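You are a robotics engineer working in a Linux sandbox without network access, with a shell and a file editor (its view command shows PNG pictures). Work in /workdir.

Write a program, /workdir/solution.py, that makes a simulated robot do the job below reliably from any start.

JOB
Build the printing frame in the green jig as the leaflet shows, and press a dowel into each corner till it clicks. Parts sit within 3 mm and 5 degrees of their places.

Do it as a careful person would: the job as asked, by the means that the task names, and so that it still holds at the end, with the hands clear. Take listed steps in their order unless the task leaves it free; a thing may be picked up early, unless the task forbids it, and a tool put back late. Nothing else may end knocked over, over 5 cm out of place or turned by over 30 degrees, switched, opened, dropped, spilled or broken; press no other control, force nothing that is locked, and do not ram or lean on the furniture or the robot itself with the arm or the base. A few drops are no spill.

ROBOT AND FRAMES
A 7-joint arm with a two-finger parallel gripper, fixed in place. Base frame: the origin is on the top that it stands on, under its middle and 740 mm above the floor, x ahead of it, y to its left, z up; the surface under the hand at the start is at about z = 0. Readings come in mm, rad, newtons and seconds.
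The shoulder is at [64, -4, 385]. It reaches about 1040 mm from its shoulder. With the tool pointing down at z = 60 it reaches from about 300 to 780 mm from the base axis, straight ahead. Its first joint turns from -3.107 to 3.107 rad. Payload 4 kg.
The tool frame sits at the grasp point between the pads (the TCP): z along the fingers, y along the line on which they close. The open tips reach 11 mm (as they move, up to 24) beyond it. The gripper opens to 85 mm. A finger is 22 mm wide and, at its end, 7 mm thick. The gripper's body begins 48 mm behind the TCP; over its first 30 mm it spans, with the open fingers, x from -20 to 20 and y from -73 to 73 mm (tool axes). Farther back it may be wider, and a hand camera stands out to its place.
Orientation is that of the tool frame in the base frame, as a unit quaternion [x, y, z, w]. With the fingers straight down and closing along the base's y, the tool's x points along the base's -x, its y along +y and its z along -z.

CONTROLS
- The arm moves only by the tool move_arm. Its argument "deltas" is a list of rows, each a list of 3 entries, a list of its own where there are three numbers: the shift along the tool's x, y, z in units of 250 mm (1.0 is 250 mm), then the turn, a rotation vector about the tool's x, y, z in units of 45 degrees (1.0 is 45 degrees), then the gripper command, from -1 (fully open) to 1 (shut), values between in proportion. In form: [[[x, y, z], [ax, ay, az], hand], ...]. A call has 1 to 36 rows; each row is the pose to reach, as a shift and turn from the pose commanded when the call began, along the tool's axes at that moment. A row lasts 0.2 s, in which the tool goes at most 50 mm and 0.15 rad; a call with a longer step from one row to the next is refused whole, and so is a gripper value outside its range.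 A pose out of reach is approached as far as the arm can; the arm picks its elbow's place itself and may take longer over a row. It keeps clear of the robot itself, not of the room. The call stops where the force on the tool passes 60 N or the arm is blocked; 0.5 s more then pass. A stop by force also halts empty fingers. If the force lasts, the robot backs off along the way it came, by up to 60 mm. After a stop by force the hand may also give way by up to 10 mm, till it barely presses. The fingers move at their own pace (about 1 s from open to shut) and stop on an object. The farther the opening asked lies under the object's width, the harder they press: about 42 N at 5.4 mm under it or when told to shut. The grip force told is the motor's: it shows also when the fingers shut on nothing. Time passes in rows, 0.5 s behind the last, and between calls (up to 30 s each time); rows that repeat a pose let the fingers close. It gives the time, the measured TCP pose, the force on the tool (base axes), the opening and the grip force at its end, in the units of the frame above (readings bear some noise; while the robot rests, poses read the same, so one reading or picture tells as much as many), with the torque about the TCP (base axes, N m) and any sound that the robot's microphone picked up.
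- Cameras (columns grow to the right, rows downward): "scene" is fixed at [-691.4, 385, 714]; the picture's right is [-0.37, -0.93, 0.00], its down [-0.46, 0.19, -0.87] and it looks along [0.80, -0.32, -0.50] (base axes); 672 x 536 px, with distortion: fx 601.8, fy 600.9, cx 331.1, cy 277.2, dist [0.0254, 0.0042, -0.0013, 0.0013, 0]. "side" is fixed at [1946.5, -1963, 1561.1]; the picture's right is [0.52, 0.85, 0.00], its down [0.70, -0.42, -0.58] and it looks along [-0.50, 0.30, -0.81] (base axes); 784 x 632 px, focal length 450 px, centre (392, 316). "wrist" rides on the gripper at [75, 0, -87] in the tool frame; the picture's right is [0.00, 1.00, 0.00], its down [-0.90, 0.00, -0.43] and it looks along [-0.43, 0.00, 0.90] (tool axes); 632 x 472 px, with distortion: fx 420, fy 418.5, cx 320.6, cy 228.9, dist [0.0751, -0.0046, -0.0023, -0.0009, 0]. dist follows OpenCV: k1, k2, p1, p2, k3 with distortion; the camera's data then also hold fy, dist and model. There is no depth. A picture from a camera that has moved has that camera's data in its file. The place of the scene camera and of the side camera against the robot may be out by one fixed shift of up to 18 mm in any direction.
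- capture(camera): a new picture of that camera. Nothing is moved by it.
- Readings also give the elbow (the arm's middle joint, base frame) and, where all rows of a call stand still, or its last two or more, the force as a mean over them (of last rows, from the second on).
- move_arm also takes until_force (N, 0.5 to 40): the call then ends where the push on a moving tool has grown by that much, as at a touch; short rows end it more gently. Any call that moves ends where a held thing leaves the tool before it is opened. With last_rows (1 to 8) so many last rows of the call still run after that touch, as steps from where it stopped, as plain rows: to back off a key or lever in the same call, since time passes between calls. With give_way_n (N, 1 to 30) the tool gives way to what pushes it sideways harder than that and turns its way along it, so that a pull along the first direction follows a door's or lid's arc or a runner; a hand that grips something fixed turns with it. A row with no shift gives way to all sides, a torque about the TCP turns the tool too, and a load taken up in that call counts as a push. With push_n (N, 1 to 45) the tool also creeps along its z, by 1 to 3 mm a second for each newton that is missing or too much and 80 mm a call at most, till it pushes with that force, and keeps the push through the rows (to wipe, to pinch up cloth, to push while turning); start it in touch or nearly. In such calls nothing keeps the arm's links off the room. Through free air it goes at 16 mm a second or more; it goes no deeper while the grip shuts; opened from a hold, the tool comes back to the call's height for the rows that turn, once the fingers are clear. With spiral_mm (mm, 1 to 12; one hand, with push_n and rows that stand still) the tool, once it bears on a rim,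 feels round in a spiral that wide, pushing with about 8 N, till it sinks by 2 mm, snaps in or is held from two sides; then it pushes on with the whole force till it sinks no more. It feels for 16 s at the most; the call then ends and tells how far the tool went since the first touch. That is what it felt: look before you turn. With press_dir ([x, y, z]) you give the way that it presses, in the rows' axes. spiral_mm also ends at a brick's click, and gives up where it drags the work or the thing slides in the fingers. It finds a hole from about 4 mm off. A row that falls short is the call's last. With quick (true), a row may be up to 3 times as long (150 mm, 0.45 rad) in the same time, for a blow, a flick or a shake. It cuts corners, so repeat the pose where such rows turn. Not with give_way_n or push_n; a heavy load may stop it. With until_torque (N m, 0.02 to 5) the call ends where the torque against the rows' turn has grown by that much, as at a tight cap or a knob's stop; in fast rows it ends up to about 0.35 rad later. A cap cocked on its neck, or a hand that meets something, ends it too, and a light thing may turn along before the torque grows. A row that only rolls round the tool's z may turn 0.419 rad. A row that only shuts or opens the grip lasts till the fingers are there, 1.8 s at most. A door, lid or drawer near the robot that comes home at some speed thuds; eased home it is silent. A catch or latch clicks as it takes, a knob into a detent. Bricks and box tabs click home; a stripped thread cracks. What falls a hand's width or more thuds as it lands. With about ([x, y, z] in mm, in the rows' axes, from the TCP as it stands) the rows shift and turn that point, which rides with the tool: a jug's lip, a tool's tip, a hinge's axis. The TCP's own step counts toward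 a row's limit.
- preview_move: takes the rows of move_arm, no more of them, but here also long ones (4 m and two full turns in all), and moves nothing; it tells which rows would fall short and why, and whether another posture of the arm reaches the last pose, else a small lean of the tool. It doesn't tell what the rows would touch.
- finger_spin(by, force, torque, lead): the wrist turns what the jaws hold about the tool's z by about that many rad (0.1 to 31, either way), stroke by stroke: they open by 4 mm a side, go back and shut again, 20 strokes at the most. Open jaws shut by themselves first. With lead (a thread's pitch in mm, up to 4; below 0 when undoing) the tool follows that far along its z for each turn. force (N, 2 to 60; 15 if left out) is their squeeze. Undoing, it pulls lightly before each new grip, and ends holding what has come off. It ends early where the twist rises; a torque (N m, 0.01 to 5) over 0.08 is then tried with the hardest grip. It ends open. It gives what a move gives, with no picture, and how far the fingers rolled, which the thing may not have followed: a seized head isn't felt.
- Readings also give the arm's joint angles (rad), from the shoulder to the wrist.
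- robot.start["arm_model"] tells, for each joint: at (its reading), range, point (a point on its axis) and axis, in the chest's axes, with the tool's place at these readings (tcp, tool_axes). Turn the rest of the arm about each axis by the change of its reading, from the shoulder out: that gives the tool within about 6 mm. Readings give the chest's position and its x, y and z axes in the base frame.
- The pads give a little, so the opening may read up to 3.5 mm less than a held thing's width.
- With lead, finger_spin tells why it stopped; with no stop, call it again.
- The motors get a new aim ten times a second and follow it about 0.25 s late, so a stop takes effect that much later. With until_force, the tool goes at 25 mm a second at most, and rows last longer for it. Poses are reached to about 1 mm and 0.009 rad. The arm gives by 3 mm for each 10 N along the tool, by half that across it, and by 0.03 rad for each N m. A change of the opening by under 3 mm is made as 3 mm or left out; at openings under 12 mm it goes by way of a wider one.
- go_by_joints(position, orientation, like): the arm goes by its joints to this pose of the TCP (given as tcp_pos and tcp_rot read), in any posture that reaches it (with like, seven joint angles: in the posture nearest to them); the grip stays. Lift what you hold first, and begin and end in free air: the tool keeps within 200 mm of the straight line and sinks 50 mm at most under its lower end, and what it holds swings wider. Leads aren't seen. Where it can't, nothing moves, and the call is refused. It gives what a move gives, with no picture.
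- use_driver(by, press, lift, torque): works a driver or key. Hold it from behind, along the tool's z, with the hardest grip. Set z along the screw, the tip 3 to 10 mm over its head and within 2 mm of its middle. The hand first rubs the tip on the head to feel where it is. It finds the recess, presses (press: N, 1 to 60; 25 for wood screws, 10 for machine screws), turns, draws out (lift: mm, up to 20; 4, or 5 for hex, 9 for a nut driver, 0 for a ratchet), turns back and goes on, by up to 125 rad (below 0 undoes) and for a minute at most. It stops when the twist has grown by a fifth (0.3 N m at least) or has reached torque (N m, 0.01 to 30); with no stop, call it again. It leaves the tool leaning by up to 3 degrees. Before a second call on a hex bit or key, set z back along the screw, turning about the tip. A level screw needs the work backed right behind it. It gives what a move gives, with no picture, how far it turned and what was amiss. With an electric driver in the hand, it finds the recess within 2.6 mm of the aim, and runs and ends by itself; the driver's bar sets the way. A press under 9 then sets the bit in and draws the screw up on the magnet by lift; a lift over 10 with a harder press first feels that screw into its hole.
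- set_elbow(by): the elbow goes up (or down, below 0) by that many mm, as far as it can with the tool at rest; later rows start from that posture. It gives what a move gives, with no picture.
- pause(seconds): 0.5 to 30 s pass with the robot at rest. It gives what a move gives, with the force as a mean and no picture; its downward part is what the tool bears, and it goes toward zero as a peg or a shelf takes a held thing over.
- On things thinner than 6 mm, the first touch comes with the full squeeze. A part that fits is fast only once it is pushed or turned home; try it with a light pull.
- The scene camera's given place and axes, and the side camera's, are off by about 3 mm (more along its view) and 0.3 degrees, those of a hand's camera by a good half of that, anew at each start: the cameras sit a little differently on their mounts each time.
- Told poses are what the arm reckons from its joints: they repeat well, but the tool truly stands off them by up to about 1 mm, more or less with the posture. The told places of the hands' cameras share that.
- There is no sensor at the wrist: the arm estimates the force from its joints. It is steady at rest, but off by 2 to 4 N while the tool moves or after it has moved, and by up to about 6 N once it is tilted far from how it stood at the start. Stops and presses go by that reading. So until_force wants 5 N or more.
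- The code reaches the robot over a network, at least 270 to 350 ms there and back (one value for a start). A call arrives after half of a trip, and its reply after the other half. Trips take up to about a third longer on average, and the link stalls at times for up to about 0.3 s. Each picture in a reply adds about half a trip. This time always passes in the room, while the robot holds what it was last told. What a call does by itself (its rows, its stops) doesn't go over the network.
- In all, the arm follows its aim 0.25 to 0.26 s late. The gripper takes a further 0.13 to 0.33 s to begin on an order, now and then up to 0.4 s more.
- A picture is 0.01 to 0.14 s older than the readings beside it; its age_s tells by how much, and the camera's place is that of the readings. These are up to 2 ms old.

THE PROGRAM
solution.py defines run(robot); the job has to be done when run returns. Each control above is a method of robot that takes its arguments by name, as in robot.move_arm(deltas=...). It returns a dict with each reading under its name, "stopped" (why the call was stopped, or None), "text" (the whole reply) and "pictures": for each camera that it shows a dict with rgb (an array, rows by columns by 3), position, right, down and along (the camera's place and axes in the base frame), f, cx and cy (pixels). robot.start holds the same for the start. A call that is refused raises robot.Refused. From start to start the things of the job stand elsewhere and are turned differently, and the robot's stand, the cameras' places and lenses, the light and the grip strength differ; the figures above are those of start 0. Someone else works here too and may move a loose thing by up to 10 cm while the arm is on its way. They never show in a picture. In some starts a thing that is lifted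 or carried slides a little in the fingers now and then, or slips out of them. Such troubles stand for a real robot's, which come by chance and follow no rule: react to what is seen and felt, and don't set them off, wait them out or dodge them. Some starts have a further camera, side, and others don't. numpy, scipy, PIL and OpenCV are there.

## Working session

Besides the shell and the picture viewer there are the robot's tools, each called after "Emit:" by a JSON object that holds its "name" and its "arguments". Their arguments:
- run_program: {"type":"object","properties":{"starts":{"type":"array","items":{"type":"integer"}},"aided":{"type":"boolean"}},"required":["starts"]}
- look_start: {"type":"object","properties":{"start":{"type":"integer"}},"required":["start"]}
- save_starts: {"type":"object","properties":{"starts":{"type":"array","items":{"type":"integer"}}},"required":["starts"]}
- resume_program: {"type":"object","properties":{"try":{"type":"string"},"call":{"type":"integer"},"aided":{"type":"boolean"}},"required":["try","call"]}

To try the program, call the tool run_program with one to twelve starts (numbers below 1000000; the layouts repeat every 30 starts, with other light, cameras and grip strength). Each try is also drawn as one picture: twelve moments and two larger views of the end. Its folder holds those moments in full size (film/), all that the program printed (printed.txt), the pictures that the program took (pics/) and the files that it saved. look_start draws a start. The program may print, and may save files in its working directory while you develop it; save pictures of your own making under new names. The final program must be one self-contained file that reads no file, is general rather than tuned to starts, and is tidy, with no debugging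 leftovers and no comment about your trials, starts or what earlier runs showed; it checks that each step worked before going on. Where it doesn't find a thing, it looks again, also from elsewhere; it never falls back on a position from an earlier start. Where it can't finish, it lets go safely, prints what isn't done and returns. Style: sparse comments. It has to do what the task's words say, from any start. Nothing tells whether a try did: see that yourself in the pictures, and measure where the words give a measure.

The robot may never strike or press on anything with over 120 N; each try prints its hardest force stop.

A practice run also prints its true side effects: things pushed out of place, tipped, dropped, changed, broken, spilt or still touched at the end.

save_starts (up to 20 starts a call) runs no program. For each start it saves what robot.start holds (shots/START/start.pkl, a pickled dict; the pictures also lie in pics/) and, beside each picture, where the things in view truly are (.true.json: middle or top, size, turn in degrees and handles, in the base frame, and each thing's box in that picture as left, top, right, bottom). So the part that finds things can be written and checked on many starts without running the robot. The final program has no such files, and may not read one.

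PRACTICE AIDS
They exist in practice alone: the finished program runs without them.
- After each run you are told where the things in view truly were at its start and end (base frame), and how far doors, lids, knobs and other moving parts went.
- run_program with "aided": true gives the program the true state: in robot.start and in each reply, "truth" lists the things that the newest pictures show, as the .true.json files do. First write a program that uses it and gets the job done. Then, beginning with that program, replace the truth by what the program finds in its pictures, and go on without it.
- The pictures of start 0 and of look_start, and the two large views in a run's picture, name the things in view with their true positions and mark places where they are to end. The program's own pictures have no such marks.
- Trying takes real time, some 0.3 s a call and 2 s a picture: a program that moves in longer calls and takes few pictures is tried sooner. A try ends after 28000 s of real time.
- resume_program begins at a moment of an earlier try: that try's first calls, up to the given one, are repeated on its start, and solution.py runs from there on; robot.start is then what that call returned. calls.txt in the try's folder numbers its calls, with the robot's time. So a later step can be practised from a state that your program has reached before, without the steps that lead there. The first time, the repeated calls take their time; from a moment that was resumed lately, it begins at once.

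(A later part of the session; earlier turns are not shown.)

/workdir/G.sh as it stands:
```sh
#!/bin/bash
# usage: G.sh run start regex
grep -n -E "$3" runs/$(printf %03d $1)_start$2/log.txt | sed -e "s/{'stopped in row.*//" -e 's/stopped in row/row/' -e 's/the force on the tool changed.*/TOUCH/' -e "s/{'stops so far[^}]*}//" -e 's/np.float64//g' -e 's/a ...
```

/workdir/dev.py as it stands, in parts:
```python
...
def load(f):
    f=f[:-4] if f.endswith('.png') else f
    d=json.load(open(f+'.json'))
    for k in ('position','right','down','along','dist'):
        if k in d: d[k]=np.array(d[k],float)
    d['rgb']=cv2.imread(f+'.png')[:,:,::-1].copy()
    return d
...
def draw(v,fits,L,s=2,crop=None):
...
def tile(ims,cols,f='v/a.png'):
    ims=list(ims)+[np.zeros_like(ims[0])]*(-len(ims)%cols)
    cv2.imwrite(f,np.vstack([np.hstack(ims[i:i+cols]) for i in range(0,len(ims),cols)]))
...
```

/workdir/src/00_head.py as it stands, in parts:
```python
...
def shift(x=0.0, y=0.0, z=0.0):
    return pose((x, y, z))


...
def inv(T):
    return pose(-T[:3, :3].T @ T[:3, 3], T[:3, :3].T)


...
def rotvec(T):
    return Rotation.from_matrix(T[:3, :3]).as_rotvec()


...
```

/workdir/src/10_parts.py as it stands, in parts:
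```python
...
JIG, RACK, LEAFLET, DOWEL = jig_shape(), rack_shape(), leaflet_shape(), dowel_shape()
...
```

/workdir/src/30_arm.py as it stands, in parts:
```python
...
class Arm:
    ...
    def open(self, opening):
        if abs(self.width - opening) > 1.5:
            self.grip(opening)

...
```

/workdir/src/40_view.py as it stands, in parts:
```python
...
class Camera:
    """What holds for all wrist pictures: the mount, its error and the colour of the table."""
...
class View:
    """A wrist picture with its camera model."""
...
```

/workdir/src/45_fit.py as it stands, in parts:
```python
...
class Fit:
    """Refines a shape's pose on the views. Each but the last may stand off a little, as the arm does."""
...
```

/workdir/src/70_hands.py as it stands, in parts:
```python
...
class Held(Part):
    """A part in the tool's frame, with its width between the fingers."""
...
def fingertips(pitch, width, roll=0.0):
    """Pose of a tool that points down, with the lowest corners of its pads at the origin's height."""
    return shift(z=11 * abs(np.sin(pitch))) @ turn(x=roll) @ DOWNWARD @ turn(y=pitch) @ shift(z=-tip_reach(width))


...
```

```bash
cd /workdir; ./G.sh 26 76 'TROUBLE|=====|^loose dowel|^left|pushed|STATE' | awk -F: '{k=$2; if (k!=p[NR%1] ) print; }' | uniq -f1 | cut -c1-100 | sed -n '1,75p'
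```

```text
265:loose dowel [539.53 267.76 5.] [-75.61 89.99 -179.05]
266:loose dowel [514.87 323.27 5.] [-46.27 89.94 -179.76]
267:loose dowel [674.85 211.64 11.] [-135.87 90. -179.91]
272:===== long bar [([0. , -86. , 32.9]), ([0. , 86. , 32.9])]
318:===== long bar [([0. , 86. , 32.9])]
363:===== short bar [([-136. , 0. , 32.9]), ([136. , 0. , 32.9])]
414:===== short bar [([136. , 0. , 32.9])]
462:STATE bars call 143
474:loose dowel [567.34 436.22 5.] [-22.96 89.99 179.7]
475:loose dowel [541.25 268.54 5.] [-76.51 89.98 -179.7]
476:loose dowel [516.4 324.09 5.] [-46.11 89.96 179.63]
477:loose dowel [677.05 212.42 11.] [-136.41 89.99 179.77]
478:===== dowel [([-136. , -86. , 40.5]), ([-136. , 86. , 40.5]), ([136. , -86. , 40.5]), ([136. , 8
507:left [-0.45 0.61 0.63] [-1.5 -2.6 4.7]
512:===== dowel [([-136. , -86. , 40.5]), ([-136. , 86. , 40.5]), ([136. , -86. , 40.5]), ([136. , 8
528:pushed True -1.26 [-0.2 -0.1 30.9]
540:===== dowel [([-136. , 86. , 40.5]), ([136. , -86. , 40.5]), ([136. , 86. , 40.5])]
568:left [-0.08 0.13 -0.32] [-1.4 -1.8 4.4]
573:===== dowel [([-136. , 86. , 40.5]), ([136. , -86. , 40.5]), ([136. , 86. , 40.5])]
587:pushed True 0.20 [-2.1 -4.4 18.9]
599:===== dowel [([136. , -86. , 40.5]), ([136. , 86. , 40.5])]
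627:left [0.36 -0.33 -0.25] [-0.4 -1.8 0.3]
631:===== dowel [([136. , -86. , 40.5]), ([136. , 86. , 40.5])]
645:pushed True -0.50 [-0.4 -1.8 19.4]
656:===== dowel [([136. , 86. , 40.5])]
676:TROUBLE the fingers did not close on the dowel
704:loose dowel [564.67 438.15 5.] [155.5 89.99 0.44]
713:loose dowel [562.39 436.85 5.] [154.29 90. 0.06]
714:===== dowel [([136. , 86. , 40.5])]
736:loose dowel [563.08 437.65 5.] [154.34 90. -0.05]
737:===== dowel [([136. , 86. , 40.5])]
758:loose dowel [563.38 437.74 5.] [153.78 90. -0.01]
759:===== dowel [([136. , 86. , 40.5])]
779:loose dowel [563.28 438.01 5.] [154.12 89.99 0.04]
780:===== dowel [([136. , 86. , 40.5])]
801:loose dowel [562.97 437.96 5.] [154.26 89.99 0.03]
802:===== dowel [([136. , 86. , 40.5])]
823:loose dowel [563.36 437.73 5.] [154.18 90. 0.02]
824:===== dowel [([136. , 86. , 40.5])]
844:loose dowel [563.08 438.04 5.] [154.23 89.99 0.03]
845:===== dowel [([136. , 86. , 40.5])]
866:loose dowel [563.12 437.86 5.] [-25.86 90. 179.98]
867:===== dowel [([136. , 86. , 40.5])]
889:loose dowel [563.53 437.86 5.] [154.29 90. -0.02]
890:===== dowel [([136. , 86. , 40.5])]
910:loose dowel [563.9 439.69 5.] [154.14 90. 0.01]
911:===== dowel [([136. , 86. , 40.5])]
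930:loose dowel [563.95 439.25 5.] [154.12 89.99 -0.03]
931:===== dowel [([136. , 86. , 40.5])]
951:loose dowel [563.67 439.35 5.] [153.92 89.99 -0.03]
952:===== dowel [([136. , 86. , 40.5])]
972:loose dowel [563.61 439.48 5.] [154.17 89.99 0.12]
973:===== dowel [([136. , 86. , 40.5])]
992:loose dowel [563.61 439.51 5.] [153.75 89.99 -0.01]
993:===== dowel [([136. , 86. , 40.5])]
1012:loose dowel [564.18 439.48 5.] [153.85 89.99 0.]
1013:===== dowel [([136. , 86. , 40.5])]
1034:loose dowel [563.65 439.41 5.] [153.69 89.99 0.01]
1035:===== dowel [([136. , 86. , 40.5])]
1056:loose dowel [563.7 439.45 5.] [153.73 89.99 -0.02]
1057:===== dowel [([136. , 86. , 40.5])]
1077:loose dowel [563.58 439.51 5.] [154.06 89.99 -0.03]
1078:===== dowel [([136. , 86. , 40.5])]
1097:loose dowel [563.75 439.68 5.] [154.01 89.99 -0.03]
1098:===== dowel [([136. , 86. , 40.5])]
1118:loose dowel [563.77 439.34 5.] [153.93 89.99 -0.05]
1119:===== dowel [([136. , 86. , 40.5])]
1138:loose dowel [563.5 439.52 5.] [153.99 90. -0.02]
1139:===== dowel [([136. , 86. , 40.5])]
1159:loose dowel [563.3 439.52 5.] [153.78 89.99 -0.]
1160:===== dowel [([136. , 86. , 40.5])]
1181:loose dowel [563.52 439.37 5.] [153.88 89.99 -0.02]
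1182:===== dowel [([136. , 86. , 40.5])]
1201:loose dowel [563.55 439.52 5.] [154.12 89.99 0.01]
1202:===== dowel [([136. , 86. , 40.5])]
```

```bash
cd /workdir; W=170 ./G.sh 26 76 '.' | sed -n '656,680p;714,760p' | grep -v sift;  ./G.sh 26 76 '^loose dowel|^rack fit|^choose' | tail -n +30 | grep -v None | awk 'NR%9==0' | cut -c1-110; grep -c ===== runs/026_start76/log.txt
```

```text
656:===== dowel [([136. , 86. , 40.5])]
657:choose [567.34 436.22 5.] None
658:choose [567.34 436.22 5.] ((5.6), (4.8), 34.0, (50.7364817766693), ([-12. , 0. , 18.18]), ([0., -0., -1.]), 1)
659: . 566.50 [326.3 241.1 323.] [-0.01 0.29 -0.96] F [0.6 0.7 2.6] w 50.80 
660: . 569.50 [440.5 414.6 261.1] [0.18 0.57 -0.8] F [-0.2 0.4 1.8] w 50.80 
661: . 572.60 [570.7 470.8 249.] [0.47 0.65 -0.59] F [1.5 -1.5 1.3] w 50.80 
662: . 575.50 [636.1 448.2 151.9] [0.55 0.42 -0.73] F [0.2 0.8 1.3] w 50.80 
663: . 578.20 [718.2 453.3 176.4] [0.7 0.27 -0.66] F [1.7 0.7 0.8] w 50.80 
664: . 581.10 [714.2 405.9 144.1] [0.61 -0.02 -0.79] F [0.5 -2.1 2.3] w 50.80 
665: . 584.00 [564.9 424.5 103.] [0. 0. -1.] F [-1.1 -3.9 1.7] w 50.80 
666:VIEW 52 [564.36 424.19 102.38] axis [0. 0. -1.] w 50.80
667:hover fit 0.90 0.83 [566.23 434.76 5.] [-1.1 -1.46 0.] [-0.01 -0.03 -0.63]
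668: . 586.30 [563. 422.9 55.3] [0. 0. -1.] F [-2. -2.8 1.6] w 50.80 
669: . 587.80 [563.3 422.6 39.9] [0. 0. -1.] F [-1.3 -0.4 2.3] w 50.80 
670: . 589.20 [563.7 423.2 26.7] [0. 0. -1.] F [0. -2.2 1.8] w 50.80 
671: . 591.80 [563.9 422.8 21.1] [0. 0. -1.] F [-1.1 -1.5 4.3] w 50.80 row 8: TOUCH
672: . 593.60 [564. 422.8 21.1] [0. 0. -1.] F [-0.7 -0.9 3.9] w 50.80 row 4: TOUCH
673:touch at True [0.54 -0.28 -2.08] 2.66
674: . 594.70 [563.6 422.8 23.5] [0. 0. -1.] F [-0.7 -1.2 2.6] w 50.80 
675: . 596.40 [563.7 422.7 23.8] [0. 0. -1.] F [-0.7 -2. 3.5] w 26.00 
676:TROUBLE the fingers did not close on the dowel
677: . 597.70 [563.7 422.3 26.1] [0. 0. -1.] F [-0.4 -1.4 3.1] w 26.00 
678: . 599.80 [563.4 422.2 101.8] [0. 0. -1.] F [-1.2 -1.8 2.3] w 26.00 
679: . 601.70 [563.3 422.4 101.1] [0. 0. -1.] F [-1.2 -1.9 2.5] w 85.30 
680: . 604.40 [325.4 339.9 323.4] [0. -0.28 -0.96] F [-0.3 -2.5 1.7] w 85.30 
714:===== dowel [([136. , 86. , 40.5])]
715:choose [562.39 436.85 5.] None
716:choose [562.39 436.85 5.] None
717: . 640.20 [599.5 388.2 295.] [-0.2 0.2 -0.96] F [-0.9 -1. 1.8] w 0.00 
718: . 643.60 [856.2 315.8 378.7] [0.68 -0.01 -0.74] F [-2.1 -0.9 0.6] w 0.00 
719: . 646.50 [930.7 376.8 577.4] [0.96 0.24 -0.13] F [0.5 0.5 0.8] w 0.00 
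720: . 650.50 [698.6 578.6 422.] [0.37 0.72 -0.59] F [0.7 -0.4 3.1] w 0.00 
721: . 653.20 [562.7 436.2 114.4] [-0. 0. -1.] F [-0.6 -1.8 2.6] w 0.00 
722: . 655.20 [562.1 436.5 51.4] [-0. 0. -1.] F [0. -1.6 1.] w 0.00 
723: . 658.30 [562.9 437.9 34.] [0. 0. -1.] F [-0.7 -2. 6.7] w 0.00 
724: . 659.60 [562.3 436.3 61.] [-0. 0. -1.] F [-0.2 -1.4 0.7] w 0.00 
725: . 661.90 [562.8 435.8 61.9] [-0. 0. -1.] F [0.5 -2.5 2.7] w 85.30 
726: . 665.30 [577.8 422.4 121.7] [-0.05 0.08 -1.] F [-0.5 -1.7 0.6] w 85.30 
727: . 668.60 [589.1 407.6 182.4] [-0.08 0.17 -0.98] F [-1.6 -0.8 2.3] w 85.30 
728: . 671.80 [596.7 391.3 242.3] [-0.11 0.27 -0.96] F [-2.7 -1. 2.] w 85.30 
729:VIEW 55 [596.96 391.54 242.22] axis [-0.11 0.27 -0.96] w 85.30
730:rack fit ((0.9581749049429658), ([583.61, 283.94, 0.9]))
736:loose dowel [563.08 437.65 5.] [154.34 90. -0.05]
737:===== dowel [([136. , 86. , 40.5])]
738:choose [563.08 437.65 5.] None
739:choose [563.08 437.65 5.] None
740: . 699.60 [596.6 391.5 242.1] [-0.11 0.26 -0.96] F [-2.7 -0.9 1.9] w 0.00 
741: . 703.10 [586.8 406.5 199.5] [-0.08 0.17 -0.98] F [0.1 -0.6 2.3] w 0.00 
742: . 706.70 [574.9 420.8 156.5] [-0.05 0.08 -1.] F [-0.8 -2.6 1.7] w 0.00 
743: . 710.20 [562.3 434.8 114.3] [0. 0. -1.] F [-0.6 -1.1 2.9] w 0.00 
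744: . 712.00 [562.7 434.2 50.8] [-0. 0. -1.] F [-0.7 -2.6 2.5] w 0.00 
745: . 715.10 [563.1 436. 34.] [0. 0.01 -1.] F [-0.8 -2.6 5.3] w 0.00 
746: . 716.40 [562.1 435.4 61.8] [0. 0. -1.] F [-0.9 -1.3 2.7] w 0.00 
747: . 718.70 [562.3 434.6 61.2] [-0. 0. -1.] F [-0.6 -1.8 2.7] w 85.30 
748: . 721.80 [574.6 422.7 131.5] [-0.04 0.06 -1.] F [-1.8 -0.5 1.1] w 85.30 
749: . 724.60 [583.9 412.2 176.5] [-0.07 0.12 -0.99] F [-0.1 -1.8 2.] w 85.30 
750: . 727.50 [591.7 400.5 221.5] [-0.09 0.19 -0.98] F [-1.7 -1.6 2.9] w 85.30 
751: . 730.40 [597.1 388.3 242.1] [-0.11 0.27 -0.96] F [-0.3 -2. 2.7] w 85.30 
752:VIEW 56 [597.61 388.33 241.62] axis [-0.11 0.27 -0.96] w 85.30
753:rack fit ((0.9734848484848485), ([583.94, 284.04, 0.89]))
758:loose dowel [563.38 437.74 5.] [153.78 90. -0.01]
759:===== dowel [([136. , 86. , 40.5])]
760:choose [563.38 437.74 5.] None
801:loose dowel [562.97 437.96 5.] [154.26 89.99 0.03]
906:rack fit ((0.943609022556391), ([583.78, 284.28, 0.85]))
992:loose dowel [563.61 439.51 5.] [153.75 89.99 -0.01]
1093:rack fit ((0.9618320610687023), ([583.69, 284.39, 0.69]))
1181:loose dowel [563.52 439.37 5.] [153.88 89.99 -0.02]
1279:rack fit ((0.9657794676806084), ([583.73, 284.11, 0.73]))
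1372:loose dowel [564.38 440.96 5.] [153.97 89.99 -0.02]
1477:rack fit ((0.973384030418251), ([583.76, 284.12, 0.94]))
1570:loose dowel [562.12 436.51 5.] [154.56 89.99 -0.05]
54
```

```bash
cd /workdir; for x in "24 41" "26 63"; do set -- $x; n=$(grep -n '^left' runs/0$1_start$2/log.txt | sed 's/[][]/ /g' | awk '$4>1.5' | cut -d: -f1); W=130 ./G.sh $1 $2 '.' | sed -n "$((n-12)),$((n+18))p" | grep -v -E 'sift|^[0-9]+: \. '; echo; done
```

```text
1716:VIEW 74 [208.6 389.23 150.33] axis [0.7 -0.3 -0.65] w 9.90
1717:gauge dowel 0.95 19 [1.17 -0.51 -0.88] [-0.7 -11.96 -0.]
1718:sight hole 0.94 146 [-1.67 -0.34 -0.51] [-0.07 0.12 0.17]
1720:VIEW 75 [211.69 387.29 152.38] axis [0.57 -0.23 -0.79] w 9.90
1721:gauge dowel 0.80 16 [1.05 -0. -0.23] [0. -2.92 0.]
1722:sight hole 0.93 145 [-1.59 -0.24 -0.43] [-0.06 0.14 0.13]
1723:aim change [1.59 -0.08 0.5] 10.50
1726:peck 0 0 [-0.51 -0.05 -0.14] [-1.3 1.3 1.1]
1728:left [-0.91 0.35 5.66] [-1.8 1.7 0.3]
1729:match [-2.02 -1.42 -0.]
1733:===== dowel [([136. , 86. , 40.5])]
1736:VIEW 76 [226.08 382.35 152.01] axis [-0. 0. -1.] w 0.00
1737:sight hole 0.81 118 [1.02 0.3 -0.07] [-0.07 0.14 0.33]
1738:sight dowel [((0.88), ([2.12, -4.66, -2.76])), ((0.93), ([1.23, -2.56, 2.35])), ((0.9), ([0.37, -0.93, 5.46]))]
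1742:press touch [-1.1 -0.76 0.] [-0.33 0.31 8.3] [0.1 -1.3 2.]

694:VIEW 46 [404.49 54.35 151.63] axis [0. 0.68 -0.74] w 10.10
695:gauge dowel 0.95 19 [2.3 -0.3 -0.31] [-0.17 -6.09 -0.]
696:sight hole 1.00 117 [0.46 -0.21 0.2] [-0.01 0.01 -0.05]
698:VIEW 47 [404.92 54.51 152.45] axis [-0. 0.6 -0.8] w 10.10
699:gauge dowel 0.95 19 [-0.01 0.09 0.03] [-0.29 -0.02 -0.]
700:sight hole 0.99 121 [0.52 -0.26 0.03] [0.01 0.01 -0.06]
701:aim change [-0.27 0.3 0.] 10.18
704:peck 0 0 [-0. -0.01 0.06] [0. -0.8 0.4]
706:left [0.1 -0.31 4.64] [-0.3 -1.3 0.6]
707:match [-0. -0.26 -0.]
710:===== dowel [([-136. , -86. , 40.5]), ([-136. , 86. , 40.5]), ([136. , -86. , 40.5]), ([136. , 86. , 40.5])]
714:VIEW 48 [404.69 70.21 151.71] axis [-0.01 -0. -1.] w 0.00
715:sight hole 0.85 95 [0.71 0.08 0.38] [0.02 -0.13 -0.13]
716:sight dowel [((0.96), ([-1.8 , 3.67, -2.75])), ((1.0), ([-1.04, 1.76, 1.96])), ((1.0), ([-0.44, 0.63, 4.84]))]
720:press touch [-0.73 -0.1 0.] [1.05 0.07 7.7] [-1. -0.4 4.3]
```

```bash
cd /workdir; sed -n '130,175p' runs/026_start89/calls.txt | cut -c1-90 | grep -n -i -E 'capture' ; cp solution.py sol_026.py; cat > solution.py <<'EOF'
def run(robot):
    r=robot.capture(camera='wrist')
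    print(r['tcp_pos'],r['tcp_rot'],r['width'])
    for t in r.get('truth',[]):
        if 'dowel' in t['name']: print({k:v for k,v in t.items() if k!='box'})
EOF
```

```text
3:132 262.8 s capture
6:135 268.2 s capture
8:137 272.1 s capture
14:143 290.2 s capture
23:152 306.1 s capture
25:154 308.9 s capture
28:157 317.6 s capture
36:165 331.8 s capture
45:174 350.6 s capture
```

Emit:
{"name": "resume_program", "arguments": {"try": "026_start89", "call": 151, "aided": true}}

```text
start 89: the program crashed; ended at 306 s after 1 calls; force stops 0; side effects: fr dowel3 is still touched; picture: runs/027_start89/film.png
truly, at the start (base frame, mm): frame jig middle [369.0, 250.0, 16.0], turned -86.0 degrees; long frame bar middle [-12.0, 347.0, 18.0], turned 74.0 degrees; short frame bar middle [626.0, 285.0, 18.0], turned 90.0 degrees; long frame bar middle [52.0, 329.0, 18.0], turned 74.0 degrees; short frame bar middle [688.0, 285.0, 18.0], turned 90.0 degrees; beech dowel middle [519.0, 239.0, 5.0], turned 152.0 degrees; beech dowel middle [547.0, 177.0, 11.0], turned 35.0 degrees; beech dowel middle [528.0, 407.0, 5.0], turned 133.0 degrees; beech dowel middle [560.0, 360.0, 23.0], turned 90.0 degrees; dowel board middle [625.0, 285.0, 9.0], turned 0.0 degrees; frame leaflet middle [437.0, 568.0, 133.0], turned -3.0 degrees; long bar board middle [20.0, 338.0, 3.0], turned -16.0 degrees
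truly, at the end (base frame, mm): frame jig middle [369.0, 250.0, 16.0], turned -86.0 degrees; long frame bar middle [283.0, 245.0, 33.0], turned 94.0 degrees; short frame bar middle [379.0, 115.0, 33.0], turned 4.0 degrees; long frame bar middle [456.0, 256.0, 33.0], turned -86.0 degrees; short frame bar middle [360.0, 386.0, 33.0], turned -176.0 degrees; beech dowel middle [519.0, 239.0, 5.0], turned 152.0 degrees; beech dowel middle [547.0, 177.0, 11.0], turned 35.0 degrees; beech dowel middle [464.0, 120.0, 133.0], turned 68.0 degrees; dowel board middle [625.0, 285.0, 9.0], turned 0.0 degrees; frame leaflet middle [437.0, 568.0, 133.0], turned -3.0 degrees
Traceback (most recent call last):
  File "solution.py", line 3, in run
    print(r['tcp_pos'],r['tcp_rot'],r['width'])
          ~^^^^^^^^^^^
KeyError: 'tcp_pos'
```

```bash
cd /workdir; cp sol_026.py solution.py; ls runs/027_start89 runs/027_start89/pics | head -30; f=$(ls runs/027_start89/pics/*wrist.png | tail -1); python3 -c "
import cv2,sys
im=cv2.imread('$f'); cv2.imwrite('v/a.png',cv2.resize(im[150:400,190:450],None,fx=4,fy=4,interpolation=cv2.INTER_CUBIC))"
```

```text
runs/027_start89:
calls.txt
film
film.png
pics
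printed.txt
solution.py

runs/027_start89/pics:
186_wrist.json
186_wrist.png
```

View /workdir/v/a.png

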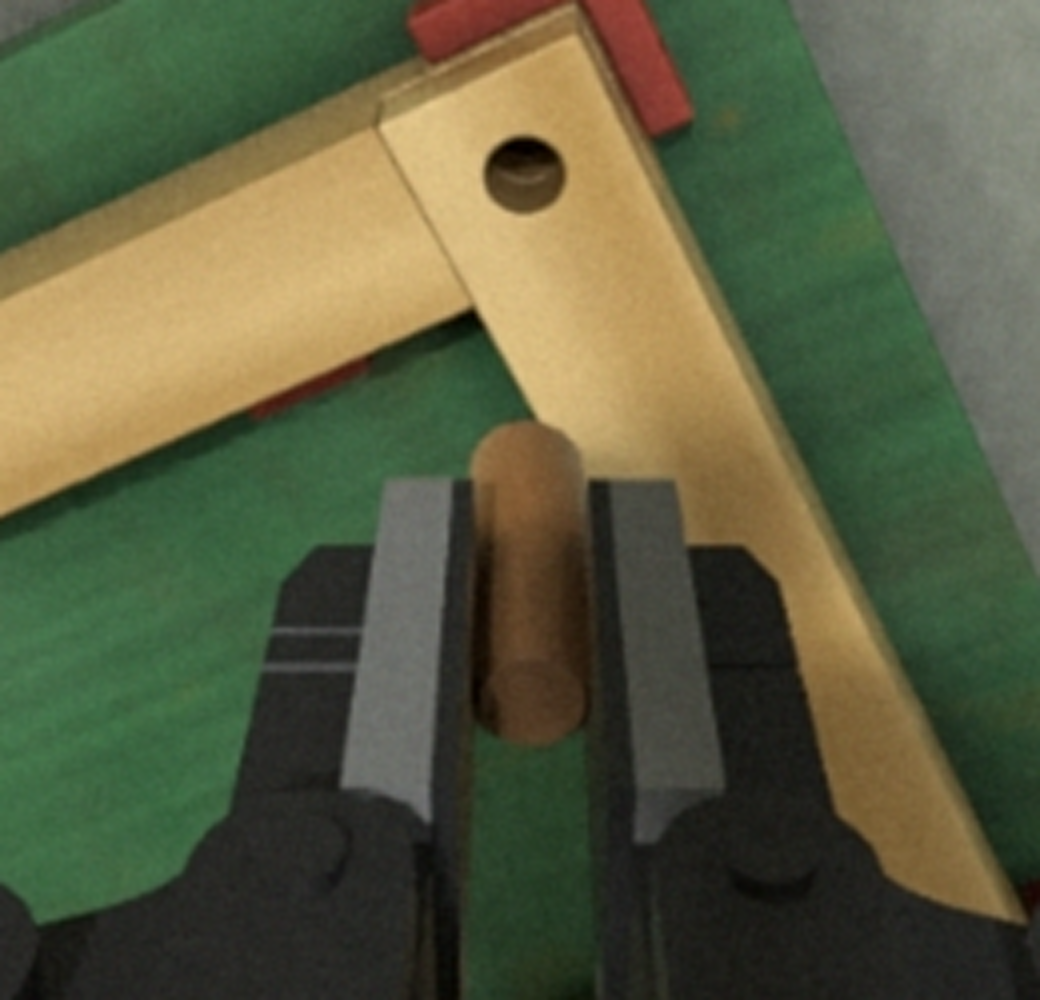

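```bash
cd /workdir; mkdir -p keep; cp runs/027_start89/pics/186_wrist.png keep/d89.png; cp runs/027_start89/pics/186_wrist.json keep/d89.json; cat > t19.py <<'EOF'
import dev,pickle,json
L={}; exec(open('lib.py').read(),L); globals().update({k:v for k,v in L.items() if not k.startswith('__')})
d=pickle.load(open('runs/026_start89/state_bars.pkl','rb')); info=json.load(open('runs/026_start89/views.json'))
cam=Camera(np.array(info[0]['mount'])); cam.error=d['error']; cam.greys=d['greys']; print(cam.error[:3,3],np.degrees(rotvec(cam.error)))
v=View(dev.load('keep/d89.png'),cam,10.0)
held=Held(DOWEL,shift(z=3)@fingertips(0,10),10); T=v.tool@held.T; ims=[]
for loose,reaches in [((.01,)*6,(1,)),((0.15, 0.5, 1.5, 1, 0.6, 0.01),(2.5,1.5,1,.8)),((0.15, 1.2, 1.5, 1, 0.6, 0.01),(2.5,1.5,1,.8))]:
    f=Fit(DOWEL,T,[v],loose,(),reaches); D=inv(T)@f.T
    print(f.share,f.count,len(f.matches[0].expected),D[:3,3],np.degrees(rotvec(D))); ims.append(dev.draw(v,[(DOWEL,f)],L,4,500))
dev.tile(ims,3)
EOF
python3 t19.py; grep -h '^camera' runs/026_start89/log.txt; ./G.sh 26 89 '^gauge [01]' | head -3; for r in runs/026*; do echo $r $(grep -h '^camera' $r/log.txt) $(grep -m1 '^gauge [01]' $r/log.txt | cut -d']' -f2); done
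```

```text
[-0.05 -1.4  -1.46] [ 0.09  0.06 -0.06]
0.0 0 10 [-0. -0.  0.] [-0.  0.  0.]
0.35 7 9 [-0.1 -0.   2.5] [0.28 1.24 0.  ]
0.4 8 10 [-0.12  0.28  2.59] [0.53 1.4  0.  ]
camera [-0.05 -1.4  -1.46] [ 0.09  0.06 -0.06]
250:gauge 1.00 63 [0.28 0.31 0.63] [-0.28 0.02 -0.3] [0.17 0.13 -0.11]
255:gauge 1.00 68 [0.15 0.3 0.71] [0.15 0.25 0.7] [-0.04 -0. 0.02]
258:gauge 1.00 66 [0.01 0.07 0.39] [-0.01 -0.05 0.24] [-0.08 0.06 0.01]
runs/026_start60 camera [ 0.63 -0.85 0.1 ] [ 0.01 0.11 -0.22] [-0.4 0.14 0.53
runs/026_start61 camera [ 2.51 -0.07 -2.61] [-0.08 0.09 -0.01] [-0.24 -0.73 -5.03
runs/026_start62 camera [ 1.06 -0.51 -4.39] [ 0.13 -0.04 -0.17] [ 0.42 0.39 -0.09
runs/026_start63 camera [ 1.77 -0.72 0.67] [-0.09 0.12 -0.11] [ 0.45 0.01 -0.7
runs/026_start64 camera [ 0.25 -0.09 -0.96] [-0.15 0.07 -0. ] [-0.22 0.13 -0.83
runs/026_start65 camera [-0.15 -1.65 -0.22] [-0.02 -0.03 0.24] [ 0.26 -0.69 -1.56
runs/026_start72 camera [ 2.32 0.13 -1.75] [-0.1 -0.06 -0.07] [ 0.04 0.11 -0.27
runs/026_start76 camera [-0.23 -2.53 -5.77] [-0.21 0.06 0.01] [-0.64 0.56 -1.16
runs/026_start78 camera [ 1.06 -1.56 -3.53] [-0.05 0.16 0.09] [-0.39 0.12 -0.77
runs/026_start80 camera [ 2.46 -1.93 -0.54] [-0.1 -0.03 0.03] [-0.63 -0.13 -1.29
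runs/026_start88 camera [ 2.22 -2.71 1.31] [-0.13 0.24 -0. ] [-0.08 -0.11 -0.18
runs/026_start89 camera [-0.05 -1.4 -1.46] [ 0.09 0.06 -0.06] [-0.28 0.02 -0.3
```

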